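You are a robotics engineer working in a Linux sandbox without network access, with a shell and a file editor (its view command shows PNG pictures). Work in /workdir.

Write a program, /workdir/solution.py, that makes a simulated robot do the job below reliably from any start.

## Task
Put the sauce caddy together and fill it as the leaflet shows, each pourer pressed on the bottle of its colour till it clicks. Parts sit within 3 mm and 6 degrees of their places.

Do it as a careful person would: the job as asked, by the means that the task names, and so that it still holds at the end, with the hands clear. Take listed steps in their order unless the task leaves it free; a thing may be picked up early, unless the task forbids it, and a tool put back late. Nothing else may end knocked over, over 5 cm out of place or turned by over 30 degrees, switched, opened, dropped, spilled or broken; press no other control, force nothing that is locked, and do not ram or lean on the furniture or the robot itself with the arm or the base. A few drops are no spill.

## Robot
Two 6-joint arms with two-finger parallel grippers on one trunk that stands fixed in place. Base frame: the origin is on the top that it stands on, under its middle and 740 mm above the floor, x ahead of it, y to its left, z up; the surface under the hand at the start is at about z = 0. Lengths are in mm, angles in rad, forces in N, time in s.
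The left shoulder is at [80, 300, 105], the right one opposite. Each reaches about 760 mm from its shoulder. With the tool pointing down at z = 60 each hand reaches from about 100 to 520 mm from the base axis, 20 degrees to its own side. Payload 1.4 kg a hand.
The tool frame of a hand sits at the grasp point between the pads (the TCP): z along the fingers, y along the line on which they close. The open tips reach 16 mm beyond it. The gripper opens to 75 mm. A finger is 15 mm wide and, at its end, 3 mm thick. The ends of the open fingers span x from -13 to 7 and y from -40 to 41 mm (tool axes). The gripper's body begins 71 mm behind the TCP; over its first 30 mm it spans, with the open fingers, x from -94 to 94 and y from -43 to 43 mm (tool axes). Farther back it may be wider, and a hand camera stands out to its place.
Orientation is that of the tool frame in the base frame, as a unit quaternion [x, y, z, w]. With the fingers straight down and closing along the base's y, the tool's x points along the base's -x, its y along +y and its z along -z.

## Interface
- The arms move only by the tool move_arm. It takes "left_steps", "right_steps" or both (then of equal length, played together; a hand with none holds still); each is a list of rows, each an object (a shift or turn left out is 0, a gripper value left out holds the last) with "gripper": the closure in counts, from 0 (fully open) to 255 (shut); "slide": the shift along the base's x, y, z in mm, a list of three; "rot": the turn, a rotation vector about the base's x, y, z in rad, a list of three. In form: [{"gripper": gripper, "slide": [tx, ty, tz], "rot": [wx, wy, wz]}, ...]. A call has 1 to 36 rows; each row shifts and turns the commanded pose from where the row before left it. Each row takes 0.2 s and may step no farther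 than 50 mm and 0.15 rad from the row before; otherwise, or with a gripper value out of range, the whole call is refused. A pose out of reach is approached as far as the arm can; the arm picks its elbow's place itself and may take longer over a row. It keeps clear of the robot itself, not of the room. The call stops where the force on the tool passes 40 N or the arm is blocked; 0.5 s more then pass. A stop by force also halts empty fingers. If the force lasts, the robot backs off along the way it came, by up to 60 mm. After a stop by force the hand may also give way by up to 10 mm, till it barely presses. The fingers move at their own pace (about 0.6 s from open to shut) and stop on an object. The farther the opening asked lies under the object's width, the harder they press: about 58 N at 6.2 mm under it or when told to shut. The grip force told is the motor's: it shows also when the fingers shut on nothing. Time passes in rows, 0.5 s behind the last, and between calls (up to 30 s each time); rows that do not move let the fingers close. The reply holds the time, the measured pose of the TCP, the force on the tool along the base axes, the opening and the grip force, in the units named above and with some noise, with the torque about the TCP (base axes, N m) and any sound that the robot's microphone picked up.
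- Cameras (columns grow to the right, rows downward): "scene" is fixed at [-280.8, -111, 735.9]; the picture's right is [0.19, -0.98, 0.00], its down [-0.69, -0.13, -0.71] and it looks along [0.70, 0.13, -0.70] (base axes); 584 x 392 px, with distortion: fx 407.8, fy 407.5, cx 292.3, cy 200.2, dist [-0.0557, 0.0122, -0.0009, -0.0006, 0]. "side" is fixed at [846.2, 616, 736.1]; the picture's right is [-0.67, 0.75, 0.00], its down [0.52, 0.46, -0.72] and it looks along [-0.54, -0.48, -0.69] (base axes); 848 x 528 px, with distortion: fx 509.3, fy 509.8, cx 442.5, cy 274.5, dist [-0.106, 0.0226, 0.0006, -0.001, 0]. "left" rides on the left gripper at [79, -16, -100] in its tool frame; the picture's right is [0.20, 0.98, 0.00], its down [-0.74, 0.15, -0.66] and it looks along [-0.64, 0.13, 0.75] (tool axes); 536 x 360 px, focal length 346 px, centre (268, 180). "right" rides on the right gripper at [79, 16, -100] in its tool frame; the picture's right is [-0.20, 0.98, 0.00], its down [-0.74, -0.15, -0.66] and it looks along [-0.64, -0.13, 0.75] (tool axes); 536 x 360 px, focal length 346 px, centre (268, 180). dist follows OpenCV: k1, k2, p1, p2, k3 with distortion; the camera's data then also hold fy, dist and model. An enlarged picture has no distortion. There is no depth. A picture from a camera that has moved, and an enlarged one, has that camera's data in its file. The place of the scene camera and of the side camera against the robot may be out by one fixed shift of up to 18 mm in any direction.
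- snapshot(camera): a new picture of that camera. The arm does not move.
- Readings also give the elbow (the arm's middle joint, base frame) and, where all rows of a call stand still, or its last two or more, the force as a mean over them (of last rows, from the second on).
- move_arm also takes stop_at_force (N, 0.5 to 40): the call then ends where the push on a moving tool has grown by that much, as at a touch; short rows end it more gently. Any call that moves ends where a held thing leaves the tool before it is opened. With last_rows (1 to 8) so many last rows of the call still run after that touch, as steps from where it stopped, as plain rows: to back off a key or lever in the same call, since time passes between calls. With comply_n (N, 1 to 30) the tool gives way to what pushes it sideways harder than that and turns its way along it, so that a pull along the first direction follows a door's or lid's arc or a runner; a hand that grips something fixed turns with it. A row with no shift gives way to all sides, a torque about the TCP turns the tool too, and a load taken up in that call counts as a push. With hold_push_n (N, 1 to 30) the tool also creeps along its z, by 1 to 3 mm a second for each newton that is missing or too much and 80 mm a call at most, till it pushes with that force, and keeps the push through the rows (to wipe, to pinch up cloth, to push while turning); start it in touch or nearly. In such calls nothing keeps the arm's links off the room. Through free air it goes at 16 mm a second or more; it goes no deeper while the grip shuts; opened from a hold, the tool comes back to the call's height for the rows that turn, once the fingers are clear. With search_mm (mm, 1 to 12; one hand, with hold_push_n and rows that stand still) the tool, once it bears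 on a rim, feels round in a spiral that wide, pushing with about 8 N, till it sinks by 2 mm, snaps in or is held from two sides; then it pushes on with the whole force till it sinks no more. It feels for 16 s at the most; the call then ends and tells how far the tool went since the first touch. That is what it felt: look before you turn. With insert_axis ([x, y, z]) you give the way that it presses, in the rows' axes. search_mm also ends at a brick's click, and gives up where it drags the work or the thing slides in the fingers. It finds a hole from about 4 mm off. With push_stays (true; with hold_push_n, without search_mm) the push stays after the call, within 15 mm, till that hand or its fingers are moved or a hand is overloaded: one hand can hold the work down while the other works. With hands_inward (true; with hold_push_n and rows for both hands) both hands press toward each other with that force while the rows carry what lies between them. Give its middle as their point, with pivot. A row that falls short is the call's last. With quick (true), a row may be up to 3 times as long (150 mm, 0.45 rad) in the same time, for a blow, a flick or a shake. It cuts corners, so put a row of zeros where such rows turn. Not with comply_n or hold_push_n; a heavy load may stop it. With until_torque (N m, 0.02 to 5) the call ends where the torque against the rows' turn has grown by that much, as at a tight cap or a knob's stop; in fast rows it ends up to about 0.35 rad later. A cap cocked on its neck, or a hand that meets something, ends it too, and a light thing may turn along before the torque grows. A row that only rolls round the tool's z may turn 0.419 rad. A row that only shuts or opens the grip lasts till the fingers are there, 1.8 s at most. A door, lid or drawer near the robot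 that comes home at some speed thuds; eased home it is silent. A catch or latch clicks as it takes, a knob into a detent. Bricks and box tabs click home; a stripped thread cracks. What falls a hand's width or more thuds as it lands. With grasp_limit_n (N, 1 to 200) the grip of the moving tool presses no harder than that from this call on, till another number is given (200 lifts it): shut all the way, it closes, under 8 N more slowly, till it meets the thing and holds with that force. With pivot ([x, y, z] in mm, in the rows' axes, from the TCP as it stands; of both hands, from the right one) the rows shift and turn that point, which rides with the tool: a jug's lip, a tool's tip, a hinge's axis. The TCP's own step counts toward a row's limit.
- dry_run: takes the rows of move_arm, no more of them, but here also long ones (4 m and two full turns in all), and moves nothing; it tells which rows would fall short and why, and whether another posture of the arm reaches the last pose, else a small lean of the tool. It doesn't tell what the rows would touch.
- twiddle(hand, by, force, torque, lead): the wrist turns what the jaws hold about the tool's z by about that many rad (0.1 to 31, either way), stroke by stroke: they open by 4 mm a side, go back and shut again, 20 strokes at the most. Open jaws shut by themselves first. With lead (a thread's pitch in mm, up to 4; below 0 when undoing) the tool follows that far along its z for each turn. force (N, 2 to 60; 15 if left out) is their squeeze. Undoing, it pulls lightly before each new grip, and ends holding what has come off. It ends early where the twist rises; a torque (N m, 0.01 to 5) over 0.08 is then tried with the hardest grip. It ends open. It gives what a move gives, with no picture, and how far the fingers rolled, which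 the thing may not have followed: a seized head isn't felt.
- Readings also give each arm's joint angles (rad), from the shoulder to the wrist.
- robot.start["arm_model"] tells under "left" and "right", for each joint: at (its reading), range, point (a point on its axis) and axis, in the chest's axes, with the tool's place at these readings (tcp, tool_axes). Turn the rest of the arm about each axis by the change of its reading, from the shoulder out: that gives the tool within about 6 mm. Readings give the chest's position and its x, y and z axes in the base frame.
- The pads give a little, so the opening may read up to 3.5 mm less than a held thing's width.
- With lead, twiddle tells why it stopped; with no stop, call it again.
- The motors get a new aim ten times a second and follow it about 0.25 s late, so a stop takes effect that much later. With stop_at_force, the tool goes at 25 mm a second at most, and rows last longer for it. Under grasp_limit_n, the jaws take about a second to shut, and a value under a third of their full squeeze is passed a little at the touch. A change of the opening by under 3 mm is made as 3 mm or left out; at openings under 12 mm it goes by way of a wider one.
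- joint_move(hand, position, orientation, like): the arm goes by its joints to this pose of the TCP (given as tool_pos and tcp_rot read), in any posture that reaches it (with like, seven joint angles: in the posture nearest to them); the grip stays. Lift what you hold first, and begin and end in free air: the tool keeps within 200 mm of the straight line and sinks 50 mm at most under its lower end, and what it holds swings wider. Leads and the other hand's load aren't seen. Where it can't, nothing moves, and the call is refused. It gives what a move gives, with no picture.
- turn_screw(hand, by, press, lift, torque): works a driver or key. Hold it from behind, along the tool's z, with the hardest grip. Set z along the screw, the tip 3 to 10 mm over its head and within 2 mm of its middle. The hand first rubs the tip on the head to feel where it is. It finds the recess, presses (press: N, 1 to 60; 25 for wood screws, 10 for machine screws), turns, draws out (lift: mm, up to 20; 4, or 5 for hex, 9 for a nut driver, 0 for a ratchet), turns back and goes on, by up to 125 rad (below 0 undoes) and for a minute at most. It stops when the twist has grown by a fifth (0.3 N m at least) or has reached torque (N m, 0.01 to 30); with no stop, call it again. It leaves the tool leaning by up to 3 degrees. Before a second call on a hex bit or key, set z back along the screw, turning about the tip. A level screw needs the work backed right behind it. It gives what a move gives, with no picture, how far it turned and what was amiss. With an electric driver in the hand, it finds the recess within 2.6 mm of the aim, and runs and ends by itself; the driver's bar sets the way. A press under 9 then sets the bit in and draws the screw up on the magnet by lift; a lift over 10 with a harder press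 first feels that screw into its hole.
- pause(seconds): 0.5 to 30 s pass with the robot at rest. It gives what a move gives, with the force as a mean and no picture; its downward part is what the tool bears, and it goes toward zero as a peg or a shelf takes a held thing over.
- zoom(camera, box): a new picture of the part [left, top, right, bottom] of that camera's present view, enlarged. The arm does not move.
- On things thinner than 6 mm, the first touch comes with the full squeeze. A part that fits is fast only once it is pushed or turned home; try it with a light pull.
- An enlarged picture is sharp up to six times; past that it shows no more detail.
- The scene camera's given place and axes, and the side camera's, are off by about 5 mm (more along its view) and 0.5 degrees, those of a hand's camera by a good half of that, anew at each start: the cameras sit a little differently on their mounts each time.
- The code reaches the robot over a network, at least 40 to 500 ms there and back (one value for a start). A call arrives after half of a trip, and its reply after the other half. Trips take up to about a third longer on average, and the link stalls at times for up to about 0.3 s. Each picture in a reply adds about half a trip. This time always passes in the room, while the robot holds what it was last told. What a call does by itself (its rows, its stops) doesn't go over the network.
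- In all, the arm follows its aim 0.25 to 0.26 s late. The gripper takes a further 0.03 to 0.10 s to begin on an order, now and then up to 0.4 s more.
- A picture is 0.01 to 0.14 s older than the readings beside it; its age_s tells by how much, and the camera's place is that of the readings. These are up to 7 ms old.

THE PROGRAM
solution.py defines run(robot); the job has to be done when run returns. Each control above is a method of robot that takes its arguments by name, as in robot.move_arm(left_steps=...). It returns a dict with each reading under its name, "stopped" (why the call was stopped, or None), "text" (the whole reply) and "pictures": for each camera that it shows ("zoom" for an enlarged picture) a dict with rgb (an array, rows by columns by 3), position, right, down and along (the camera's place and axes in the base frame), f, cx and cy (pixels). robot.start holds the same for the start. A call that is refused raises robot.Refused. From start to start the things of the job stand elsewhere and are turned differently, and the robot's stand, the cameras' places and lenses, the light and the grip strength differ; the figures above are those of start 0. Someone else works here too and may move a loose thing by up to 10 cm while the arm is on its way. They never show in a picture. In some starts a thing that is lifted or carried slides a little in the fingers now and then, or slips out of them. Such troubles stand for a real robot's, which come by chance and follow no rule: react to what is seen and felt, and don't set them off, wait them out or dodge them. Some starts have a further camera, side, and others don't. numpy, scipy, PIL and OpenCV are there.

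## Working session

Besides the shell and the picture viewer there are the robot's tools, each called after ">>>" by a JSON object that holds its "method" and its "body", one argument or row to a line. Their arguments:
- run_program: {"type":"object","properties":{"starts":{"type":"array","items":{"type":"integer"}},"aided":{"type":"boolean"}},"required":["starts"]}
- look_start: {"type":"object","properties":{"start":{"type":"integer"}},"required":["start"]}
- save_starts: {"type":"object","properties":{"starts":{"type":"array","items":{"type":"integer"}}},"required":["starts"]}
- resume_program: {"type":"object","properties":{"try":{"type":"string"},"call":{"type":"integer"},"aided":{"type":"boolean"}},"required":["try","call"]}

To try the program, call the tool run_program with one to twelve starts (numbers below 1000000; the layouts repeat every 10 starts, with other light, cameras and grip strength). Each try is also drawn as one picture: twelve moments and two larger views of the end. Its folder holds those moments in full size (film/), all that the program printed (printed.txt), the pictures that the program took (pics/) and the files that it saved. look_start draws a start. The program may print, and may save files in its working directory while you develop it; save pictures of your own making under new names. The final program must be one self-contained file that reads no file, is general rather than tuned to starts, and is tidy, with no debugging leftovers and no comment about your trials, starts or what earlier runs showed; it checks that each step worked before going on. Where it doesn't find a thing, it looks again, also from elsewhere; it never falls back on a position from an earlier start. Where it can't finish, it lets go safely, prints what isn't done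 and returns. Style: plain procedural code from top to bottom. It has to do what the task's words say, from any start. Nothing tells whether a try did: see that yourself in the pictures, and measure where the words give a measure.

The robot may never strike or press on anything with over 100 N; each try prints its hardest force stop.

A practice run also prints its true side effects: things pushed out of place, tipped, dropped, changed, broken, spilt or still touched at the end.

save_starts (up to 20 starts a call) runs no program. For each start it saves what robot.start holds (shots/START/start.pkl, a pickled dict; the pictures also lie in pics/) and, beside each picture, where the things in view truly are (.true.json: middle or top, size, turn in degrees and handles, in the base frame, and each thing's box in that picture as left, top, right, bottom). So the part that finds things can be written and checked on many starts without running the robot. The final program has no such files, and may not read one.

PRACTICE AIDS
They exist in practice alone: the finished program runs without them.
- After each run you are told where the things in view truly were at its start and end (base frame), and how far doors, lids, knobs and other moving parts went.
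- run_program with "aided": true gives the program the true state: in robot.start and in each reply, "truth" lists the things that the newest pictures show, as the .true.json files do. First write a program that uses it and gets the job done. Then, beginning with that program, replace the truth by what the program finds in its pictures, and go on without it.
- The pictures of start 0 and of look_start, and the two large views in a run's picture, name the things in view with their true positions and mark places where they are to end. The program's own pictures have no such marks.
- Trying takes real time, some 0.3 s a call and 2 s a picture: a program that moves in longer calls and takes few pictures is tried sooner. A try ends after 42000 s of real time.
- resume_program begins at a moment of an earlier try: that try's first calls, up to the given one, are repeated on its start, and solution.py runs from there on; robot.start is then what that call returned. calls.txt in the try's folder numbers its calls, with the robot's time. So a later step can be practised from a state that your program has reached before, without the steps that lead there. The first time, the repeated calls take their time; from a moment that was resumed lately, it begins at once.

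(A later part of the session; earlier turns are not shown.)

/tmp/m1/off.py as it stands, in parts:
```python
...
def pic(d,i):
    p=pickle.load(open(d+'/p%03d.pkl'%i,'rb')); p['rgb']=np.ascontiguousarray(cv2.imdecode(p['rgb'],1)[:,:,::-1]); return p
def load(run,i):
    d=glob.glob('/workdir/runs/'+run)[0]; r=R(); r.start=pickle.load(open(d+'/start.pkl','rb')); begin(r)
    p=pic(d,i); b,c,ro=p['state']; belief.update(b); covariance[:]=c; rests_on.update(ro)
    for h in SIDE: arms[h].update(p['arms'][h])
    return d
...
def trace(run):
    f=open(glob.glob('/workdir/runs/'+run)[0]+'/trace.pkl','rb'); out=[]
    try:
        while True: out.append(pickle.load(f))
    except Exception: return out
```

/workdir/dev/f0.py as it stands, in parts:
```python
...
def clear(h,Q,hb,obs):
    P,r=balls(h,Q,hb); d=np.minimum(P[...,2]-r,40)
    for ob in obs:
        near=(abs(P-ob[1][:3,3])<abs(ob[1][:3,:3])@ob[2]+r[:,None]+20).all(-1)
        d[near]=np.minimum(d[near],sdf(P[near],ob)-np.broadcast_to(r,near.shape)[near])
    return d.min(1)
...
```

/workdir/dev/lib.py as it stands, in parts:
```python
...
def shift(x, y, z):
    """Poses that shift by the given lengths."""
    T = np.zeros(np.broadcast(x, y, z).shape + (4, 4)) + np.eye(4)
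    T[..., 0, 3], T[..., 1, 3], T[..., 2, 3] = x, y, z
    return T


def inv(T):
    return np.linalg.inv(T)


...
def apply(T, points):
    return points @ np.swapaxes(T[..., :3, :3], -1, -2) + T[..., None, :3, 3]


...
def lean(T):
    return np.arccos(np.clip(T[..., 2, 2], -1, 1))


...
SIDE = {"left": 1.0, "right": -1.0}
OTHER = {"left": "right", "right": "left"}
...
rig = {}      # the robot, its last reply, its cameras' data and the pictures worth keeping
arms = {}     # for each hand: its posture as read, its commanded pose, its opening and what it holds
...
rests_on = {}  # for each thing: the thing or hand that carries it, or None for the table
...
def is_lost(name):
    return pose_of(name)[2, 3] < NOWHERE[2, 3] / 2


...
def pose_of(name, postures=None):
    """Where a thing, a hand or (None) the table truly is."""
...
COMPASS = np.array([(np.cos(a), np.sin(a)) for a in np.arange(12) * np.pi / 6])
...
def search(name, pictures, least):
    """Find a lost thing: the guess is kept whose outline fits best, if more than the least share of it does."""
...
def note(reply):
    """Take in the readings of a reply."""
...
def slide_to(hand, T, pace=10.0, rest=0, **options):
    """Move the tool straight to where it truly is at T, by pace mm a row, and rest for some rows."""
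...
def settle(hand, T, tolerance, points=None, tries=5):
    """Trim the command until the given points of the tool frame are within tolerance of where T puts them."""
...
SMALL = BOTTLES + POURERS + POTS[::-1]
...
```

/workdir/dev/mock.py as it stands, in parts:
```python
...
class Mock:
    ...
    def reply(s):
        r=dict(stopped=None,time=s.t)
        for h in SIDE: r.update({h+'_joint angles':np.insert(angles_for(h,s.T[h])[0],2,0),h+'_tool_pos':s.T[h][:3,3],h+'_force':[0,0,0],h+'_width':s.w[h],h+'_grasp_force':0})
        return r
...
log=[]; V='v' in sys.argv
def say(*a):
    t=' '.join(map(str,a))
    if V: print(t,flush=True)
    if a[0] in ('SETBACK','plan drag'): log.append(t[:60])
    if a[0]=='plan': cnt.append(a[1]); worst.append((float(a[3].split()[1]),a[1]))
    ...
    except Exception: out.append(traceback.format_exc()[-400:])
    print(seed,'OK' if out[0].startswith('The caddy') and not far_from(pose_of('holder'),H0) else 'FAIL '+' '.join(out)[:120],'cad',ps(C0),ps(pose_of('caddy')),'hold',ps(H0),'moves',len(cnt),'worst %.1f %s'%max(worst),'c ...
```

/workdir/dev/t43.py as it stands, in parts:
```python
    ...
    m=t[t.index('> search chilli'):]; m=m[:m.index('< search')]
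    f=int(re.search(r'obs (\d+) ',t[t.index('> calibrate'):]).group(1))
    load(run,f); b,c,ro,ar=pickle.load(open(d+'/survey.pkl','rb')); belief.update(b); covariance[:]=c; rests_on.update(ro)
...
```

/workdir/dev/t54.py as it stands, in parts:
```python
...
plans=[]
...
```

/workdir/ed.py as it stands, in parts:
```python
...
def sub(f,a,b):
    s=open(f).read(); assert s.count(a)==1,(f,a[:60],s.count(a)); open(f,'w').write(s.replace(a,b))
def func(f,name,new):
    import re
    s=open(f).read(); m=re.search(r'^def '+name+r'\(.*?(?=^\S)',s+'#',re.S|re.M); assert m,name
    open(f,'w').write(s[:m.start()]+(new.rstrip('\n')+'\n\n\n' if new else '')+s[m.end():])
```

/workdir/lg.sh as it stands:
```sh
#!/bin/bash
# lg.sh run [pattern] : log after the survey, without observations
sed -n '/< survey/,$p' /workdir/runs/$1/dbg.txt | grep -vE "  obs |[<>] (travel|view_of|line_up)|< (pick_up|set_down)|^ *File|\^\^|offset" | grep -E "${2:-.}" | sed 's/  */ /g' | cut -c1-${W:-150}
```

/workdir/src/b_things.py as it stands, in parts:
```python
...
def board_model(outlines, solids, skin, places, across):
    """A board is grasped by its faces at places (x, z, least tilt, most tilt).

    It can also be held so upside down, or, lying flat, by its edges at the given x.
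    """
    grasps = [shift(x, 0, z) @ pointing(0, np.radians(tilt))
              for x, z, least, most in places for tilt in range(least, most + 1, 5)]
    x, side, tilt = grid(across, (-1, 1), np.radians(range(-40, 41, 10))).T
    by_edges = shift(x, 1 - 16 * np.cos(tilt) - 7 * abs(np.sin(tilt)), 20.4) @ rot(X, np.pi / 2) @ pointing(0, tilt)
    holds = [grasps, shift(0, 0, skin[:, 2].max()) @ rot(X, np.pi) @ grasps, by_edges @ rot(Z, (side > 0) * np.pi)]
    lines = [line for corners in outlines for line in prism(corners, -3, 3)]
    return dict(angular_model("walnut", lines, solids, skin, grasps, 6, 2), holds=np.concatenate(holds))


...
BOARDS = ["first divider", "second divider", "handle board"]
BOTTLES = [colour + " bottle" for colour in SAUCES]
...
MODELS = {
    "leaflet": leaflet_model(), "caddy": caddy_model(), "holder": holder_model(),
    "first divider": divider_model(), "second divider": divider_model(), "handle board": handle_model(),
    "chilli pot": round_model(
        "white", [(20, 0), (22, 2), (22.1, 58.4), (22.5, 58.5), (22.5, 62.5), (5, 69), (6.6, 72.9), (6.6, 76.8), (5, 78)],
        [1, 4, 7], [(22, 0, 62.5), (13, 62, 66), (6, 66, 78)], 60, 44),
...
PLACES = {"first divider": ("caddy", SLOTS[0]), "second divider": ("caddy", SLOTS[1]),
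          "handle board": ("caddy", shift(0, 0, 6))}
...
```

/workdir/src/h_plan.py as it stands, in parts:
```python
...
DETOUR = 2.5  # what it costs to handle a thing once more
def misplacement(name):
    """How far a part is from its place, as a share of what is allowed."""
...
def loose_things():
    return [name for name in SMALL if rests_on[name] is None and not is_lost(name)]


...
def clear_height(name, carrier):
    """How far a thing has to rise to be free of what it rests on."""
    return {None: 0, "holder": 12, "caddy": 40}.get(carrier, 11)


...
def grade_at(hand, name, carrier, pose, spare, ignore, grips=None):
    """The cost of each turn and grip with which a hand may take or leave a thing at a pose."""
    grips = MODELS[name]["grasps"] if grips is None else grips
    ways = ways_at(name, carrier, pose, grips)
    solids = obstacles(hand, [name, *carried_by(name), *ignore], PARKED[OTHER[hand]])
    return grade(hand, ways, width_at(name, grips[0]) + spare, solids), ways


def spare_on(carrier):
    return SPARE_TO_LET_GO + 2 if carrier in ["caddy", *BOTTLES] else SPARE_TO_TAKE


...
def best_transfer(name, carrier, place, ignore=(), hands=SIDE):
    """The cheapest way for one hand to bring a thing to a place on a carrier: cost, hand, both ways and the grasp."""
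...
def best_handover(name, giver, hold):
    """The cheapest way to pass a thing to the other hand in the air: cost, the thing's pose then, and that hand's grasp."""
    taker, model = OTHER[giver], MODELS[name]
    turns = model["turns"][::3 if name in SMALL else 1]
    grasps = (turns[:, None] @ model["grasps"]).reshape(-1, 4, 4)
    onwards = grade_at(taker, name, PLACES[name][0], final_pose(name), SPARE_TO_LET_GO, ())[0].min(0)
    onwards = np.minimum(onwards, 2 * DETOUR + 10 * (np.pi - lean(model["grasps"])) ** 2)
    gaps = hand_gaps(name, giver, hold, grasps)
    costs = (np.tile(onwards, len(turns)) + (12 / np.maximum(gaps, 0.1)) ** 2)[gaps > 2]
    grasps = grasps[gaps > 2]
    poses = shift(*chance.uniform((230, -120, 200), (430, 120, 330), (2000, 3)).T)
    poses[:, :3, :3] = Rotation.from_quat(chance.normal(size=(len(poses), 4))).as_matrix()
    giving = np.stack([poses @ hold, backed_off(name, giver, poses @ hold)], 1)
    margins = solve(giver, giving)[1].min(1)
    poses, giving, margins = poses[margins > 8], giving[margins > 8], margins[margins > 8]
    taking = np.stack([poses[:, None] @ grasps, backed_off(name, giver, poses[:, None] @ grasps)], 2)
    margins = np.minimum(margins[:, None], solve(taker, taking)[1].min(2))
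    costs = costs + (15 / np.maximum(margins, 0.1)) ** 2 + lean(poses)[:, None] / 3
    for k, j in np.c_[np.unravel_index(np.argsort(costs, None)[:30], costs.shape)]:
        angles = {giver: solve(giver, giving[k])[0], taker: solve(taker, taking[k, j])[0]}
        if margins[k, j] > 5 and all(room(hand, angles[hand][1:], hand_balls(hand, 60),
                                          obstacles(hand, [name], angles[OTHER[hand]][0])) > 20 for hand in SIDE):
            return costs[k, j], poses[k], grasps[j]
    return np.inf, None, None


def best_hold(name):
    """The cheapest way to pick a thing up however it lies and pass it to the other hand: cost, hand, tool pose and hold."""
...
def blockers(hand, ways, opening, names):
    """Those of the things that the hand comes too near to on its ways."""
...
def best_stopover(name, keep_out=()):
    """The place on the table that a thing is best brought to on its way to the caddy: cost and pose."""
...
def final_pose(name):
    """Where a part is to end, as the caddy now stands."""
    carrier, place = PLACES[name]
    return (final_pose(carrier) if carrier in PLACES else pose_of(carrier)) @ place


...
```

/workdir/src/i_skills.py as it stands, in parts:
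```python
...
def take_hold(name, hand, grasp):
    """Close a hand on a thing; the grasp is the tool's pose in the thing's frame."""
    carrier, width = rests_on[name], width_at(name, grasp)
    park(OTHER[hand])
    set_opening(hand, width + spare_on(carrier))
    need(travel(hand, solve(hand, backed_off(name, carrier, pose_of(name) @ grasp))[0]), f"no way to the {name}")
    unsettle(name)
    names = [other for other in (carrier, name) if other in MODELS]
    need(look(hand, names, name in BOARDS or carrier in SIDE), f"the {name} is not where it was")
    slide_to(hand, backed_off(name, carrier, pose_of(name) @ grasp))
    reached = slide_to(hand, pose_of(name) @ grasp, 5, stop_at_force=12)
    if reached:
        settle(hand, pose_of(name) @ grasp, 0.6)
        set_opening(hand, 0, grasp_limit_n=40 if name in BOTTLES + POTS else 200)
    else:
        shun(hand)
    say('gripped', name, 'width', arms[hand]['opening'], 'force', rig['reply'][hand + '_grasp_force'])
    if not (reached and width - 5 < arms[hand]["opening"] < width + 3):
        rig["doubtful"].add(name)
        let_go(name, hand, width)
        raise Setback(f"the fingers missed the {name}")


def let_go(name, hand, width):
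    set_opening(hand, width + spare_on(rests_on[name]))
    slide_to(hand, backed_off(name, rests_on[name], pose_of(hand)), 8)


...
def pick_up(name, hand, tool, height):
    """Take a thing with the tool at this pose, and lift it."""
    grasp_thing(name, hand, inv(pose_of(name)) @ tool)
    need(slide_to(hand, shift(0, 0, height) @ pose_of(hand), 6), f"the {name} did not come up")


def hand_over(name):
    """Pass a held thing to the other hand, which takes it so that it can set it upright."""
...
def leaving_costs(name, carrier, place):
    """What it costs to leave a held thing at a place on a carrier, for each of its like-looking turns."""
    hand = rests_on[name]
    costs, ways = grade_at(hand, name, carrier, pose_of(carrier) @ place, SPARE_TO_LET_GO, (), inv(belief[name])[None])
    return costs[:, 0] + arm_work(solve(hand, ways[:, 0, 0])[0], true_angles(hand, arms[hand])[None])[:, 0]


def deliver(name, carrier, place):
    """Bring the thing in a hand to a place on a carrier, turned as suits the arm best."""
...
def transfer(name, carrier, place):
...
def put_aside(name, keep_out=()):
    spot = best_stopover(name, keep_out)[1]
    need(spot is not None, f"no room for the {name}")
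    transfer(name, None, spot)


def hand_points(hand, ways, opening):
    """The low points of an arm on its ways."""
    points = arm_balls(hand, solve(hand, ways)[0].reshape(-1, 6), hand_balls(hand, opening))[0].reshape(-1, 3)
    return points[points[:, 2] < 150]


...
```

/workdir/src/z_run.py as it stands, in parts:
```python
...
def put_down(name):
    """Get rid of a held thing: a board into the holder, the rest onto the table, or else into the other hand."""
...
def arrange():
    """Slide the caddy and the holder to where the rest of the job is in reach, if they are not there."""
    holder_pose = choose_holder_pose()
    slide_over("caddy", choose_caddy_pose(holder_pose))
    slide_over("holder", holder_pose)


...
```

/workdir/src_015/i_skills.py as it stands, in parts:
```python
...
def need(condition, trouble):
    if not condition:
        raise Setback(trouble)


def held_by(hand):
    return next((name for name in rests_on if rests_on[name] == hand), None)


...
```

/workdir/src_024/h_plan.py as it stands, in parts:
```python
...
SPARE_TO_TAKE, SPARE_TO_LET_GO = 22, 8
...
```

```bash
cd /workdir && awk '$1>=280 && $1<=335' runs/027_start20/dbg.txt | grep -vE "> (travel|view_of)" | sed 's/  */ /g' | cut -c1-150 | head -70; echo; awk '$1>=327 && $1<=386' runs/027_start24/dbg.txt | grep -E "gripped|STOPPED|obs .* first|JUMP|plan" | sed 's/  */ /g' | cut -c1-150 | head -40
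```

```text
 280 < travel True cpu 0.0
 280 < view_of None cpu 0.0
 280 < view_of None cpu 0.0
 280 > search second divider
 280 obs 79 side second divider OK sup 0.83 d2 2 n 183 step [ 0.1 -2. 0.5 7.7 -0.1 0.6] sig [3.6 5.2 3. ]
 280 obs 75 side second divider OK sup 0.80 d2 2 n 147 step [-0.9 -1.6 -0.1 0.6 -0. -0. ] sig [2.2 4.9 0.6]
 280 obs 81 left second divider OK sup 0.80 d2 4 n 183 step [ 0. 1.7 -0.9 1. 0. 0.2] sig [1.6 2.7 1. ]
 280 obs 80 left second divider OK sup 0.82 d2 1 n 183 step [ 0.4 -0.6 0.3 -0.1 -0. 0.1] sig [1.2 1.5 1.4]
 280 obs 73 side second divider OK sup 0.82 d2 0 n 70 step [ 0.1 0.3 -0. 0. 0. -0. ] sig [2.7 5.6 0.5]
 280 guess second divider holder lean 70 [475. 412.1 8.7] 0.8156130889806544
 280 < search True cpu 2.8
 280 truth second divider err [-1.2 5.6 0.5] yaw -175.7 tilt 70
 280 < recover None cpu 6.7
 280 plan hold second divider left cost 7.0 instead of inf
 280 > pick_up second divider left
 284 JUMP second divider [-27.5 -35.5 123.9] on holder at [473.0, 388.0, 15.0] tilt 70
 287 < travel True cpu 0.0
 287 obs 84 side holder OK sup 0.67 d2 5 n 353 step [-2.1 -0.5 3.9 0. -0. 0.1] sig [1.3 0.6 2.7]
 287 obs 82 left holder OK sup 0.75 d2 2 n 325 step [ 0.9 0.3 0.3 0.1 -0. -0.1] sig [0.9 1.1 1. ]
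 287 obs 83 scene holder OK sup 0.79 d2 1 n 197 step [-0. 0. -0.2 -0. 0. 0.1] sig [3. 0.5 2.4]
 287 obs 84 side holder OK sup 0.68 d2 4 n 353 step [-2.1 -0.4 3.9 0.1 -0. 0.2] sig [2. 1.6 2.7]
 287 obs 82 left holder OK sup 0.75 d2 3 n 326 step [ 1.1 -0.1 0.2 0.1 -0. -0.2] sig [0.8 0.9 0.9]
 287 obs 83 scene holder OK sup 0.79 d2 1 n 198 step [-0.1 -0.1 -0.3 -0. 0. 0. ] sig [3. 0.6 2.4]
 287 obs 82 left second divider OK sup 0.83 d2 6 n 91 step [-1.5 1.9 -0.2 0.1 -0.3 0. ] sig [1.1 1.2 0.6]
 287 obs 84 side second divider OK sup 0.83 d2 2 n 55 step [ 0.1 -0.8 0.3 0.1 0. -0. ] sig [3.7 8.5 0.7]
 297 gripped second divider width 38.6 force 57.7
 298 < pick_up None cpu 0.5
 298 plan handover second divider left cost 5.8 tilts 90 5 [298.2 62.9 258.4] [25.1]
 305 < travel True cpu 0.2
 309 < travel True cpu 0.0
 309 obs 86 scene second divider OK sup 0.83 d2 3 n 147 step [-0.4 -0.2 2.1 -0.2 -0.3 0.2] sig [2. 2.9 3. ]
 309 obs 85 right second divider OK sup 0.77 d2 2 n 156 step [ 0.3 0.6 -0.8 -0. -0.1 0.3] sig [2. 1.7 1.8]
 309 obs 88 left second divider OK sup 0.85 d2 5 n 94 step [-1.1 1.7 0.2 0. -0.1 -0.1] sig [1.1 1. 0.7]
 309 obs 87 side second divider OK sup 0.81 d2 25 n 79 step [ 9.1 5.1 -2.4 -0.4 -0.2 0.4] sig [3.9 2.1 1.6]
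 322 gripped second divider width 5.2 force 57.9
 329 < travel True cpu 0.0
 329 > put_down second divider
 329 SETBACK the second divider can't be set down as it is held
 329 > recover
 329 > still_there caddy
 329 obs 97 side caddy OK sup 0.85 d2 1 n 513 step [ 0.4 0. 0.5 -0. 0. -0. ] sig [1.4 0.4 1.8]
 329 obs 91 scene caddy OK sup 0.83 d2 4 n 519 step [-0.1 0.1 0.2 -0.1 -0. -0. ] sig [1.3 0.3 1.2]
 329 obs 99 side caddy OK sup 0.85 d2 1 n 366 step [-0.1 -0. -0.1 -0. 0. 0. ] sig [1.5 0.4 2.1]
 329 obs 93 scene caddy OK sup 0.83 d2 5 n 272 step [-0.1 0. 0.4 -0.1 -0. -0.1] sig [1.7 0.3 1.6]
 329 obs 89 scene caddy OK sup 0.84 d2 5 n 358 step [-0.2 0. -0.1 -0.1 -0. -0. ] sig [1.4 0.3 1.5]
 329 obs 95 side caddy OK sup 0.86 d2 1 n 178 step [ 0.4 0.1 0.7 -0. 0. 0. ] sig [2.7 0.4 3.3]
 329 obs 96 side caddy OK sup 0.86 d2 1 n 133 step [ 0.5 0.1 0.7 -0. 0. 0. ] sig [2.8 0.5 3.3]
 329 obs 90 scene caddy OK sup 0.84 d2 1 n 162 step [-0.4 0.1 0.3 0. -0. 0. ] sig [1.9 0.5 2. ]
 329 < still_there True cpu 0.2
 329 > still_there holder
 329 obs 99 side holder OK sup 0.71 d2 2 n 504 step [-1.1 -0.5 2.1 0. -0. -0. ] sig [1.2 0.5 2.4]
 329 obs 93 scene holder OK sup 0.80 d2 1 n 195 step [ 0.4 0.2 0.1 -0. 0. 0.1] sig [3. 0.5 2.5]
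 329 obs 91 scene holder OK sup 0.77 d2 1 n 195 step [ 0.5 0.2 0.2 -0. 0. -0. ] sig [3. 0.5 2.5]
 329 obs 101 right holder OK sup 0.68 d2 5 n 173 step [ 1.6 2.4 -2.5 0.1 -0.2 -0.1] sig [2.5 1.8 2.8]
 329 obs 99 side holder OK sup 0.71 d2 2 n 504 step [-1.1 -0.5 2.1 0. -0. 0. ] sig [1.9 1.6 2.4]
 329 obs 93 scene holder OK sup 0.80 d2 2 n 195 step [ 0.6 0.3 0.1 -0. 0. 0.1] sig [3.1 0.6 2.5]
 329 obs 91 scene holder OK sup 0.78 d2 1 n 195 step [ 0.4 0.2 0.1 -0. 0. -0. ] sig [3. 0.5 2.5]
 329 obs 101 right holder OK sup 0.68 d2 7 n 173 step [ 1.5 2.3 -2.3 0.1 -0.1 -0.1] sig [2.3 1.4 2.2]
 329 < still_there True cpu 0.5
 329 > still_there chilli pot
 329 obs 94 side chilli pot OK sup 0.76 d2 0 n 189 step [ 0.6 0.5 0.6 0. 0. -0. ] sig [4.9 3.3 5.3]
 329 obs 95 side chilli pot OK sup 0.78 d2 0 n 212 step [0.1 0.1 0.2 0. 0. 0. ] sig [4.4 3. 4.8]
 329 obs 97 side chilli pot OK sup 0.80 d2 0 n 61 step [-0.6 -0.4 -0.6 0. -0. 0. ] sig [6.1 4.1 7.1]
 329 < still_there True cpu 0.2
 329 > still_there pepper shaker
 329 obs 95 side pepper shaker OK sup 0.78 d2 2 n 169 step [-2.1 -2.2 -2.8 0. -0. 0. ] sig [3.4 3.1 4.4]
 329 obs 94 side pepper shaker OK sup 0.76 d2 3 n 123 step [-4.7 -4.5 -6. 0. -0. 0. ] sig [4.3 4. 5.6]
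 329 obs 96 side pepper shaker OK sup 0.79 d2 2 n 129 step [-1.5 -1.3 -1.9 0. -0. -0. ] sig [3.3 3.1 4.3]
 329 obs 89 scene pepper shaker OK sup 0.72 d2 6 n 171 step [ 1.8 0.9 -3.3 -0. -0. -0. ] sig [1.8 0.9 3.1]
 329 obs 97 side pepper shaker OK sup 0.85 d2 9 n 104 step [-4.5 -4.2 -6.2 0. -0. 0. ] sig [3.7 3.4 4.9]

 327 obs 76 side first divider OK sup 0.83 d2 1 n 173 step [-0.9 -0.4 0.2 -4.5 0. 1.1] sig [3.3 4.5 3.3]
 327 obs 75 scene first divider NO sup 0.81 d2 35 n 139 step [ 1.3 0.8 -5.5 -2.7 0. 0.1] sig [1.5 4.1 2.4]
 327 obs 71 side first divider OK sup 0.81 d2 2 n 175 step [ 0.8 1.8 0.8 -0.1 0.1 -0.3] sig [1.2 4. 1.6]
 327 obs 72 side first divider OK sup 0.80 d2 1 n 175 step [ 0.7 1.9 0.7 -0.1 0. -0.2] sig [1.2 3.9 1.6]
 327 obs 70 side first divider OK sup 0.81 d2 7 n 136 step [ 0.8 3.3 1.4 0. 0.1 -0.3] sig [1.3 4.5 1.8]
 327 obs 65 scene first divider OK sup 0.81 d2 27 n 139 step [ 1.1 1.1 -5.5 -0.7 -0.2 0.3] sig [1.4 3.8 2.3]
 327 obs 78 left first divider OK sup 0.79 d2 5 n 138 step [ 0.1 -0.5 -1. -0.3 -0.1 0.1] sig [1.3 1.5 1.2]
 327 obs 66 scene first divider OK sup 0.81 d2 10 n 136 step [ 2.2 5.1 -3.4 -0.3 -0. 0. ] sig [1.3 3.5 2.2]
 327 plan hold first divider left cost 5.2 instead of inf
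 336 JUMP first divider [-72.1 -20.9 131.6] on None at [548.0, 68.0, 6.0] tilt 86
 341 obs 81 left first divider OK sup 0.83 d2 17 n 134 step [ 0.7 1.2 -2.2 -0.4 -0.1 0.6] sig [1.3 1.3 1. ]
 341 obs 83 side first divider OK sup 0.80 d2 4 n 90 step [-0.1 1.6 1.3 0.3 -0. -0. ] sig [1. 2.8 1.3]
 341 obs 82 scene first divider OK sup 0.83 d2 12 n 43 step [ 2.8 6.1 -4.7 -0.3 0. -0. ] sig [2.1 4.9 3. ]
 351 JUMP first divider [-10. -1. 0.] on None at [538.0, 67.0, 6.0] tilt 89
 351 gripped first divider width 0.0 force 43.2
 352 JUMP first divider [-10. -3. -3.] on None at [528.0, 64.0, 3.0] tilt 90
 352 JUMP yellow pourer [-6. 2. 0.] on None at [479.0, 122.0, 15.0] tilt 0
 358 obs 94 side first divider NO sup 0.26 d2 12 n 173 step [-0. 1.7 1.6 0. 0. -0. ] sig [1. 3.3 1.5]
 358 obs 95 side first divider NO sup 0.26 d2 12 n 173 step [-0.4 0.9 0.9 -0. 0. 0. ] sig [1. 3.3 1.5]
 358 obs 93 side first divider NO sup 0.26 d2 9 n 137 step [-1.4 -3.8 -0.9 -0.1 -0. 0. ] sig [1.1 4. 1.8]
 358 obs 88 scene first divider NO sup 0.32 d2 7 n 137 step [ 1.9 3.9 -2.3 0. 0. -0.1] sig [1.4 3.5 2.1]
 358 obs 89 scene first divider NO sup 0.33 d2 8 n 137 step [ 0.5 -0.5 0.4 0.1 -0. 0. ] sig [1.4 3.5 2.1]
 358 obs 87 scene first divider NO sup 0.28 d2 11 n 54 step [ 1.7 3.8 -2.9 -0. 0.1 -0.1] sig [2.1 6.1 3.7]
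 358 obs 94 side first divider NO sup 0.31 d2 34 n 173 step [-4.8 0.7 2.5 0.4 -0. 0.1] sig [1.5 3.3 1.6]
 358 obs 95 side first divider NO sup 0.32 d2 21 n 173 step [ 3.3 -0.4 0.9 0.3 1.5 0.1] sig [1.5 3.3 1.6]
 358 obs 93 side first divider NO sup 0.28 d2 13 n 137 step [-2.8 -1.2 1.2 0.1 -0.6 -0. ] sig [1.6 4. 1.9]
 358 obs 88 scene first divider NO sup 0.35 d2 11 n 137 step [ 2.5 -1.4 1.4 0.1 0.5 -0. ] sig [1.7 3.5 2.2]
 358 obs 89 scene first divider NO sup 0.38 d2 15 n 137 step [ 2.8 -1.5 1.7 0.1 1. -0. ] sig [1.7 3.5 2.2]
 358 obs 87 scene first divider NO sup 0.44 d2 24 n 54 step [ 4.2 4. -4.7 0. 1. -0.3] sig [2.3 6.1 3.7]
 358 obs 94 side first divider NO sup 0.83 d2 116 n 173 step [ -0.5 2.6 -18.8 4.4 8.3 0.6] sig [3.6 3.4 2.5]
 358 obs 95 side first divider NO sup 0.34 d2 7 n 173 step [3.3 0.4 1.5 1.2 4.6 0.1] sig [3.6 3.4 2.5]
 358 obs 93 side first divider NO sup 0.32 d2 15 n 137 step [ 3.9 0.1 7.3 0.1 0.8 -0.2] sig [3.7 4.1 2.7]
 358 obs 88 scene first divider NO sup 0.47 d2 46 n 137 step [ 2.7 3.7 -3. 0.5 -12.6 0.5] sig [3.8 3.6 2.9]
 358 obs 89 scene first divider NO sup 0.41 d2 12 n 137 step [-9.5 1.1 1.7 0.6 -3.3 0.2] sig [3.8 3.6 2.9]
 358 obs 87 scene first divider NO sup 0.41 d2 8 n 54 step [ 4.2 0.9 0.7 -0.4 -4.2 0.3] sig [4.1 6.2 4.2]
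 358 obs 94 side first divider OK sup 0.83 d2 21 n 173 step [ -0.8 2.5 -19.2 5.9 8.5 0.4] sig [8.5 4.1 5. ]
 358 obs 95 side first divider OK sup 0.83 d2 1 n 168 step [ 0.5 1.8 0.6 -0.1 -0.1 0.1] sig [1.1 4.3 1.7]
 358 obs 93 side first divider OK sup 0.85 d2 3 n 135 step [ 0.4 3. 1.1 0.1 0.1 -0.3] sig [1.1 4.7 1.9]
 358 obs 88 scene first divider OK sup 0.82 d2 18 n 113 step [ 1.6 1.3 -3.2 -1.3 -0.6 1.5] sig [2. 4.1 2.5]
 358 obs 89 scene first divider OK sup 0.81 d2 2 n 116 step [ 1.2 1.9 -1.5 -0.4 -0. 0. ] sig [1.9 3.6 2.3]
```

```bash
cd /workdir && for s in 21 22 23; do echo == $s; ./lg.sh 027_start$s 'SETBACK|JUMP|SCORE|INSPECT|guess|DROP|plan ho|plan hando|RESTS|FAILED|SKIP|Error' | sed "s/'size.*'yaw'/yaw/; s/{'name': //" | awk '{k=$2 $3 $4 $5 $6 $7; if (k!=p) print; p=k}' | cut -c1-120| head -32; done; ./lg.sh 027_start24 'SETBACK|plan ho|plan hando|FAILED|DROP|RESTS|SCORE' | tail -12 | cut -c1-120
```

```text
== 21
 446 JUMP handle board [ 0.2 -7.6 0.1] on holder at [641.0, -194.0, 80.0] tilt 6
 463 JUMP handle board [ -0.3 -2.7 -56.3] on right at [368.0, -92.0, 81.0] tilt 0
 463 DROP handle board from [363.7 -95.3 61.2] row 16 of 19
 463 SETBACK the handle board slipped out
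 463 RESTS handle board 'handle board', 'centre': [368.0, -92.0, 81.0], yaw: -135.0, 'tilt': 0, 'foot_top_z': 
 504 guess handle board caddy lean 0 [362.4 -97.2 6.1] 0.8113023167636042
 911 JUMP blue bottle [-5. 6. 0.] on caddy at [347.0, -69.0, 58.0] tilt 2
 911 JUMP blue pourer [-1.6 2.9 -6. ] on left at [349.0, -70.0, 113.0] tilt 2
1253 JUMP pepper shaker [ 60.1 -33.6 -108.8] on right at [471.0, -192.0, 22.0] tilt 90
1253 DROP pepper shaker from [ 407. -162.4 92.6] row 25 of 35
1253 SETBACK the pepper shaker slipped out
1253 RESTS pepper shaker 'pepper shaker', 'centre': [471.0, -192.0, 22.0], yaw: -72.0, 'tilt': 90, 'foot_top_z'
1292 guess pepper shaker caddy lean 1 [ 387.2 -120.3 5.9] 0.5602289238180626
1292 guess pepper shaker None lean 91 [ 427.6 -210.5 22.1] 0.7622234586473619
1292 plan hold pepper shaker right cost 6.2 instead of inf
1301 JUMP pepper shaker [-60.7 35.7 110. ] on None at [471.0, -192.0, 22.0] tilt 90
1317 plan handover pepper shaker right cost 6.4 tilts 105 0 [ 326. -106.1 273.2] [13.6]
1579 INSPECT ['toothpick pot'] [0.3 0.5 0.8 1.3 1. 1.2 0. 0. 0. 0.4 1.1 1.6]
1690 INSPECT [] [0.4 0.6 0.6 1.2 1.1 1.3 0. 0. 0. 0.4 1. 0.7]
1699 SCORE fir 0.9 sec 0.9 han 1.0 red 1.3 blu 1.4 yel 1.9 red 1.4 blu 1.5 yel 2.0 chi 0.6 pep 2.0 too 0.6
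== 22
 413 JUMP blue pourer [40. 2. 0.] on None at [388.0, 325.0, 15.0] tilt 0
 413 JUMP yellow bottle [ 32.7 138.5 -132.6] on left at [303.0, 368.0, 22.0] tilt 90
 413 DROP yellow bottle from [271. 226.9 103.8] row 14 of 29
 413 SETBACK the yellow bottle slipped out
 413 RESTS yellow bottle 'oil bottle', 'centre': [303.0, 368.0, 22.0], yaw: 174.0, 'tilt': 90, 'foot_top_z': [
 433 JUMP blue pourer [-40.5 -2.7 -0.4] on None at [388.0, 325.0, 15.0] tilt 0
 448 guess yellow bottle caddy lean 0 [273. 151.7 6.2] 0.0
 448 guess yellow bottle None lean 90 [291.1 315.8 22.2] 0.8194726111667611
 448 plan hold yellow bottle left cost 16.2 instead of 3.0
 460 JUMP yellow bottle [ -32.3 -138. 133.2] on None at [303.0, 368.0, 22.0] tilt 90
 741 JUMP blue bottle [-4. -1. 4.] on caddy at [307.0, 101.0, 61.0] tilt 1
 835 JUMP chilli pot [ 22.7 -41.5 -96. ] on left at [385.0, -55.0, 22.0] tilt 89
 835 DROP chilli pot from [357.7 -15.5 79.1] row 10 of 31
 835 SETBACK the chilli pot slipped out
 835 RESTS chilli pot 'chilli pot', 'centre': [385.0, -55.0, 22.0], yaw: 72.0, 'tilt': 89, 'foot_top_z': [-4.0,
 861 guess chilli pot None lean 83 [340.3 -49.3 18.5] 0.6253371063311448
 861 guess chilli pot None lean 95 [399.7 -67. 23.2] 0.5967868454935841
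 861 guess chilli pot None lean 120 [388.2 -18.1 46.5] 0.5265557642888141
 861 guess chilli pot None lean 115 [357.9 -21.4 37.6] 0.545584804290133
 861 guess chilli pot None lean 91 [403.2 -65.1 22.4] 0.6201122994293435
 861 guess chilli pot None lean 0 [493.5 -30.1 0. ] 0.0
 914 guess chilli pot None lean 96 [400.3 -66.3 25. ] 0.6104978905308038
 914 guess chilli pot None lean 89 [340.9 -42.9 21.7] 0.6947850133228312
 914 guess chilli pot None lean 88 [342.9 -39.9 23.8] 0.6412546280419968
 914 guess chilli pot None lean 91 [406.4 -60.5 24.3] 0.6154621853726274
 914 guess chilli pot None lean 118 [363.8 -21.8 39.4] 0.5388457041904704
 914 guess chilli pot None lean 0 [ -82.1 -171. 0. ] 0.0
 914 plan hold chilli pot right cost 1.8 instead of inf
 931 JUMP chilli pot [-20.9 41.7 95.7] on None at [385.0, -55.0, 22.0] tilt 89
 945 plan handover chilli pot right cost 1.6 tilts 105 10 [396.8 -38. 284.3] [17.3]
 954 JUMP chilli pot [-3.8 4.3 0.9] on right at [388.0, -1.0, 297.0] tilt 62
1157 INSPECT [] [0.4 0.2 0.3 0.6 0.8 0.9 0. 0. 0. 1.2 0.6 0.7]
== 23
 757 JUMP blue pourer [ 98.2 -31.2 -139.9] on right at [505.0, -177.0, 15.0] tilt 0
 757 DROP blue pourer from [ 411.1 -147.6 138.8] row 30 of 38
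 757 SETBACK the blue pourer slipped out
 757 RESTS blue pourer 'blue pourer', 'centre': [505.0, -177.0, 15.0], yaw: -45.0, 'tilt': 0, 'foot_top_z': [0.
 792 guess blue pourer blue bottle lean 0 [ 394.8 -137. 97.4] 0.5197824930251513
 792 guess blue pourer None lean 0 [ 510.1 -179.3 0.2] 0.8048863314392871
 798 JUMP blue pourer [-99.9 31.5 138.6] on None at [505.0, -177.0, 15.0] tilt 0
 989 JUMP chilli pot [ 1.3 41.4 -49.6] on left at [415.0, 151.0, 39.0] tilt 0
 991 SETBACK the chilli pot slipped out
1022 guess chilli pot None lean 154 [448.1 158.1 110.3] 0.0
1022 guess chilli pot None lean 142 [473.8 164.9 131.2] 0.0
1022 guess chilli pot None lean 141 [482.8 167.7 141.4] 0.0
1022 guess chilli pot None lean 44 [413.9 152.3 59.2] 0.0
1022 guess chilli pot None lean 137 [453.7 157.3 100.6] 0.0
1022 guess chilli pot None lean 0 [419.4 150.1 -0. ] 0.7629443843100393
1038 JUMP chilli pot [ -1.4 -42.7 50.5] on None at [415.0, 151.0, 39.0] tilt 0
1231 JUMP toothpick pot [-149.9 159.5 -87.1] on right at [142.0, 5.0, 22.0] tilt 90
1231 DROP toothpick pot from [ 295.5 -156.7 74.1] row 17 of 24
1231 SETBACK the toothpick pot slipped out
1231 RESTS toothpick pot 'toothpick pot', 'centre': [115.0, 24.0, 22.0], yaw: 145.0, 'tilt': 90, 'foot_top_z': 
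1274 guess toothpick pot caddy lean 0 [ 319.1 -154.6 6.1] 0.5260913705120808
1274 guess toothpick pot None lean 90 [-78.5 122.5 22.3] 0.8224552785520675
1274 plan hold toothpick pot left cost 1.8 instead of inf
1291 JUMP toothpick pot [ 150. -161. 86.8] on None at [-60.0, 152.0, 22.0] tilt 90
1310 plan handover toothpick pot left cost 1.7 tilts 90 0 [390.6 71.9 326.3] [31.9]
1414 INSPECT [] [0.3 0.4 0.4 0.8 0.8 1.3 0. 0. 0. 1.4 1.3 1.2]
1422 SCORE fir 0.7 sec 0.4 han 0.0 red 0.7 blu 1.1 yel 0.9 red 0.8 blu 1.2 yel 1.1 chi 2.4 pep 1.1 too 1.5
 561 SETBACK the fingers missed the first divider
 566 plan hold first divider left cost 5.0 instead of inf
 586 SETBACK the fingers missed the first divider
 591 plan hold first divider left cost 3.9 instead of inf
 616 SETBACK the fingers missed the first divider
 622 plan hold first divider left cost 4.1 instead of inf
 644 plan handover first divider left cost 1.7 tilts 90 20 [240.6 26.4 236.9] [26.]
 677 FAILED first divider the fingers missed the first divider
1021 DROP red pourer from [ 268.8 -177.9 136. ] row 13 of 26
1021 SETBACK the red pourer slipped out
1021 RESTS red pourer {'name': 'red pourer', 'centre': [285.0, -180.0, 15.0], 'size': [29.0, 29.0, 30.0], 'yaw': -114.0,
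1451 SCORE sec 0.7 han 0.0 red 0.5 blu 1.8 yel 1.2 red 0.7 blu 1.9 yel 1.3 chi 1.4 pep 2.4 too 0.5
```

```bash
cd /workdir/dev && cat > t55.py <<'EOF'
from off import *
run='027_start24'; d=glob.glob('/workdir/runs/'+run)[0]; tr=trace(run)
calls={}
for i in range(80,330):
    try: calls[i]=pickle.load(open(d+'/p%03d.pkl'%i,'rb'))['call']
    except Exception: break
for k,(c,st,kw,rep) in enumerate(tr):
    if 330<rep['time']<680 and 'grasp_limit_n' in kw:
        h='left' if 'left_steps' in kw else 'right'
        i=min(j for j in calls if calls[j]>c); i0=max(j for j in calls if calls[j]<c)
        load(run,i0); 
        p=pic(d,i0); name='first divider'
        rig['sounds']=''; note(tr[k-1][3]); T=pose_of(h); w=arms[h]['opening']
        tips=apply(T,np.array([[7,-w/2,16],[-6,-w/2,16],[7,w/2,16],[-6,w/2,16.]]))
        B=pose_of(name); print('%.0f'%rep['time'],h,'w %.0f -> %.1f'%(w,rep[h+'_width']),'tips z',tips[:,2].round(1),'board y of tips',apply(inv(B),tips)[:,1].round(1),'z',apply(inv(B),tips)[::2,2].round(1),'x %.0f'%apply(inv(B),tips)[:,0].mean(),'tilt %.0f'%(180-np.degrees(lean(T))),'lean %.1f'%np.degrees(lean(B)),'Bz %.1f'%apply(B,np.array([[0,0,20.]]))[0,2],'F',rep[h+'_force'])
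EOF
python3 t55.py; cd ..; awk '$1>=640 && $1<=680' runs/027_start24/dbg.txt | grep -E "gripped|STOPPED|obs .* first|JUMP|plan|SETB" | sed 's/  */ /g' | cut -c1-150 | head -20
```

```text
351 left w 61 -> 0.0 tips z [ 4.6  9.4  9.1 13.9] board y of tips [1.7 6.1 2.2 6.5] z [-10.7  50.3] x 15 tilt 22 lean 86.1 Bz 5.6 F [-0.9, 0.1, 1.5]
382 left w 61 -> 0.0 tips z [-0.1  6.4  0.9  7.4] board y of tips [-2.8  3.7 -1.7  4.8] z [-7.1 53.9] x 36 tilt 30 lean 90.1 Bz 2.8 F [-2.2, 1.6, 1.6]
412 left w 61 -> 0.0 tips z [1.8 6.2 1.4 5.8] board y of tips [-1.1  3.3 -1.1  3.3] z [-11.4  49.6] x 37 tilt 20 lean 90.4 Bz 2.7 F [2.0, 0.0, 2.2]
441 left w 60 -> 0.0 tips z [2.3 8.8 1.3 7.8] board y of tips [-0.8  5.7 -1.1  5.4] z [-9.6 50.9] x 35 tilt 30 lean 90.6 Bz 2.8 F [-0.7, -0.3, 1.3]
466 left w 60 -> 0.0 tips z [2.7 7.2 1.3 5.8] board y of tips [-0.7  3.8 -1.1  3.3] z [-11.3  49.2] x 36 tilt 20 lean 90.9 Bz 2.9 F [-2.2, 1.8, 1.6]
497 left w 61 -> 0.0 tips z [2.4 8.9 1.1 7.6] board y of tips [-1.2  5.2 -1.1  5.4] z [-8.9 52.4] x 35 tilt 30 lean 91.3 Bz 3.1 F [0.4, 0.2, 0.0]
528 left w 61 -> 0.0 tips z [ 2.8 11.2  2.  10.3] board y of tips [-1.   7.3 -0.5  7.8] z [-8.7 52.3] x -52 tilt 40 lean 91.3 Bz 3.1 F [-1.4, 1.1, 0.5]
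558 left w 61 -> 0.0 tips z [1.8 4.  0.7 2.8] board y of tips [-1.8  0.3 -1.9  0.3] z [-9.7 51.6] x 40 tilt 10 lean 91.1 Bz 3.2 F [0.8, -0.3, 0.8]
582 left w 61 -> 0.0 tips z [4.  8.4 2.6 7.1] board y of tips [0.5 4.9 0.4 4.8] z [-9.9 51.1] x 37 tilt 20 lean 91.2 Bz 2.8 F [-1.6, 1.0, 0.4]
612 left w 60 -> 0.0 tips z [ 0.8  7.3 -0.1  6.4] board y of tips [-2.6  3.9 -2.6  3.9] z [-9.1 51.4] x -50 tilt 30 lean 90.9 Bz 2.7 F [-2.0, 0.8, 0.2]
643 left w 60 -> 38.6 tips z [ 0.8  7.3 -0.   6.5] board y of tips [-3.1  3.3 -2.5  4. ] z [-9.5 51. ] x -50 tilt 30 lean 91.3 Bz 3.0 F [1.1, -0.1, 0.1]
666 right w 30 -> 5.3 tips z [253.2 263.  262.6 272.5] board y of tips [-17.5 -17.6  12.2  12.1] z [15.5 15.6] x 26 tilt 55 lean 37.2 Bz 252.0 F [1.2, 0.2, 0.5]
 643 gripped first divider width 38.6 force 56.2
 644 plan handover first divider left cost 1.7 tilts 90 20 [240.6 26.4 236.9] [26.]
 652 JUMP first divider [ 5.3 0.9 -0.5] on left at [237.0, 13.0, 252.0] tilt 37
 656 obs 254 side first divider OK sup 0.85 d2 5 n 157 step [-0.1 -2.2 1.8 -0. 0.4 -0.5] sig [3.9 2.2 1.7]
 656 obs 253 scene first divider OK sup 0.82 d2 9 n 144 step [4.3 3.5 3.1 0.2 0. 0. ] sig [2.1 3. 1.7]
 656 obs 255 left first divider OK sup 0.85 d2 17 n 74 step [ 0.2 3.2 -1.8 -0.2 0.2 0.4] sig [0.9 1. 0.8]
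 656 obs 252 right first divider OK sup 0.80 d2 9 n 107 step [-1. -0.7 -1.7 0. 0. 0.2] sig [1.7 1.2 1.5]
 666 gripped first divider width 5.3 force 55.8
```

```bash
cd /workdir && grep -n "spare_on" src/[a-z]_*.py | cut -c1-170; cat > e_tmp.py <<'EOF'
from ed import *
import re
func('h_plan.py','spare_on','''def has_fallen(name):
    return rests_on[name] not in SIDE and lean(pose_of(name)) > 0.1


def spare_for(name):
    """How much wider than a thing the fingers open for it; less where room may be short."""
    return SPARE_TO_LET_GO + 2 if rests_on[name] in ["caddy", *BOTTLES] or has_fallen(name) else SPARE_TO_TAKE
''')
for f in ('h_plan.py','i_skills.py'):
    s=open(f).read(); s=s.replace('spare_on(rests_on[name])','spare_for(name)').replace('spare_on(carrier)','spare_for(name)'); open(f,'w').write(s)
sub('i_skills.py','''        settle(hand, pose_of(name) @ grasp, 0.6)
''','''        settle(hand, pose_of(name) @ grasp, 0.6)
        if width != MODELS[name]["grip"]:  # for a board's edges the fingertips go down to what it lies on
            slide_to(hand, pose_of(name) @ grasp @ shift(0, 0, 9), 1.5, stop_at_force=6)
''')
sub('b_things.py','np.radians(range(-40, 41, 10))).T\n    by_edges','np.radians(range(-30, 31, 10))).T\n    by_edges')
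sub('h_plan.py','''    """The cheapest way to pass a thing to the other hand in the air: cost, the thing's pose then, and that hand's grasp."""
    taker, model = OTHER[giver], MODELS[name]
    turns = model["turns"][::3 if name in SMALL else 1]
    grasps = (turns[:, None] @ model["grasps"]).reshape(-1, 4, 4)
    onwards = grade_at(taker, name, PLACES[name][0], final_pose(name), SPARE_TO_LET_GO, ())[0].min(0)
    onwards = np.minimum(onwards, 2 * DETOUR + 10 * (np.pi - lean(model["grasps"])) ** 2)
''','''    """The cheapest way to pass a thing to the other hand in the air: cost, the thing's pose then, and that hand's grasp.

    If that hand can't bring it to its place, it takes it so as to stand it on the table, or a board so as to pass it back.
    """
    taker, model = OTHER[giver], MODELS[name]
    turns = model["turns"][::3 if name in SMALL else 1]
    grips = model["grasps"] if name in SMALL else model["holds"][:2 * len(model["grasps"])]
    grasps = (turns[:, None] @ grips).reshape(-1, 4, 4)
    onwards = grade_at(taker, name, PLACES[name][0], final_pose(name), SPARE_TO_LET_GO, (), grips)[0].min(0)
    onwards = np.minimum(onwards, 2 * DETOUR + 10 * (np.pi * (name in SMALL) - lean(grips)) ** 2)
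''')
func('z_run.py','advance','''def make_room(name):
    """Put the loose thing aside that is nearest to a fallen one."""
    points = apply(pose_of(name), MODELS[name]["skin"])
    gaps = {other: cdist(points, apply(pose_of(other), MODELS[other]["skin"])).min() for other in loose_things()}
    others = sorted((other for other in gaps if 0 < gaps[other] < 100), key=gaps.get)
    need(others, f"the {name} can't be taken as it lies")
    put_aside(others[0], free_for(points))


def advance(name):
    """Take the next step that brings a part to its place."""
    carrier, place = PLACES[name]
    for hand in SIDE:
        held = held_by(hand)
        if held:
            fits = held in (name, carrier) and leaving_costs(held, *PLACES[held]).min() < 8 * DETOUR
            return deliver(held, *PLACES[held]) if fits else put_down(held)
    need(not is_lost(name) and not is_lost(carrier), f"the {name} or its place was not found")
    cost = best_transfer(name, carrier, place)[0]
    if cost > DETOUR:
        free_cost, hand, take, leave, _ = best_transfer(name, carrier, place, loose_things())
        if free_cost + DETOUR < cost:
            ways, opening = np.stack([take, leave]), MODELS[name]["grip"] + SPARE_TO_TAKE
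            others = blockers(hand, ways, opening, [other for other in loose_things() if other != name])
            if others and free_cost + DETOUR * len(others) < cost:
                aside_cost, spot = best_stopover(others[0], hand_points(hand, ways, opening))
                if aside_cost < np.inf:
                    return transfer(others[0], None, spot)
        if name not in BOARDS:
            relay_cost, spot = best_stopover(name)
            if relay_cost + DETOUR / 2 < cost:
                return transfer(name, None, spot)
        if has_fallen(name):
            hold_cost, hand, tool, _ = best_hold(name)
            say('plan hold', name, hand, 'cost %.1f instead of %.1f' % (hold_cost, cost))
            if hold_cost + DETOUR < cost:
                pick_up(name, hand, tool, clear_height(name, rests_on[name]) + 10)
                return hand_over(name)
            if cost == np.inf:
                return make_room(name)
    if cost == np.inf:
        rig["doubtful"].add(name)
        arrange()
    return transfer(name, carrier, place)
''')
sub('z_run.py','free_for(points)','points.mean(0) + 90 * np.c_[COMPASS, np.zeros(12)]')
EOF
python3 e_tmp.py && ./build.sh dbg extra_spill.py && cat > dev/t56.py <<'EOF'
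# kinematic recovery from states of run 027: (run, time)
from mock import *
half=int(sys.argv[1]); plans=[]
def say2(*a):
    t=' '.join(map(str,a))
    if a[0].startswith('plan') or a[0]=='SETBACK': plans.append(t.replace(name,'').replace('plan ','').replace('cost ','')[:60])
lib.say=say2; lib.recover=lambda: None
np.set_printoptions(precision=0)
for run,name in [('027_start20','second divider'),('027_start25','chilli pot'),('027_start24','first divider')][half::2]:
    t=open('/workdir/runs/%s/dbg.txt'%run).read(); t=t[t.index('plan hold '+name):]; i=int(re.search(r'obs (\d+) ',t).group(1))
    d=load(run,i); rig['unknown']=[]
    R_=Mock(); rig['robot']=R_; log.clear(); plans.clear()
    for h in SIDE: arms[h]['aim']=R_.T[h]
    note(R_.reply()); t0=time.process_time(); res='OK'
    try:
        for _ in range(5):
            if misplacement(name)>.9: advance(name)
        if misplacement(name)>.9: res='UNDONE'
    except Setback as s: res='FAIL %s'%s
    except Exception: res=traceback.format_exc()[-300:]
    print(run,name[:10],res,'cpu %.0f'%(time.process_time()-t0),'|',' ; '.join(plans)[:370],log[:2],flush=True)
EOF
./two.sh t56.py; ./two.sh t54.py 13 17 22 30 39 27 | sort -n | cut -c1-250
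```

```text
src/h_plan.py:69:def spare_on(carrier):
src/h_plan.py:82:        taking, take_ways = grade_at(hand, name, rests_on[name], pose_of(name), spare_on(rests_on[name]), ignore)
src/h_plan.py:139:            costs, ways = grade_at(hand, name, rests_on[name], pose_of(name), spare_on(rests_on[name]), (), holds[widths == width])
src/h_plan.py:176:    for on, pose, spare in ((rests_on[name], pose_of(name), spare_on(rests_on[name])),
src/i_skills.py:65:    set_opening(hand, width + spare_on(carrier))
src/i_skills.py:85:    set_opening(hand, width + spare_on(rests_on[name]))
027_start20 second div OK cpu 1 | hold  left 8.5 instead of inf ; handover  left 11.2 tilts 90 160 [300.  94. 232.] [13.] ; handover  right 1.9 tilts 160 30 [ 312. -120.  328.] [21.] []
027_start24 first divi OK cpu 1 | hold  left 3.0 instead of inf ; handover  left 2.1 tilts 90 40 [337.  42. 243.] [21.] []
027_start25 chilli pot FAIL the chilli pot can't be taken as it lies cpu 10 | hold  None inf instead of inf ; toothpick pot right 0.3 tilt 10 [ 0.  0. 60.] ; hold  None inf instead of inf []
13 pepper sha 91 None FAIL the pepper shaker can't be taken as it lies cpu 2 | hold  None inf instead of inf []
17 blue poure 91 None FAIL the blue pourer can't be taken as it lies cpu 3 | hold  None inf instead of inf []
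22 yellow pou 90 None FAIL the yellow pourer can't be taken as it lies cpu 8 | hold  None inf instead of inf ; toothpick pot right 0.5 tilt 10 [ 0.  0. 60.] ; hold  None inf instead of inf []
27 toothpick  90 None OK cpu 3 | hold  left 2.1 instead of inf ; handover  left 2.1 tilts 105 10 [333.  89. 262.] [14.] []
30 chilli pot 89 None FAIL the chilli pot can't be taken as it lies cpu 8 | hold  None inf instead of inf ; toothpick pot left 0.4 tilt 10 [ 0.  0. 60.] ; hold  None inf instead of inf []
39 yellow bot 90 None OK cpu 6 | hold  right 1.5 instead of inf ; handover  right 1.2 tilts 75 10 [417.   3. 292.] [24.] []
```

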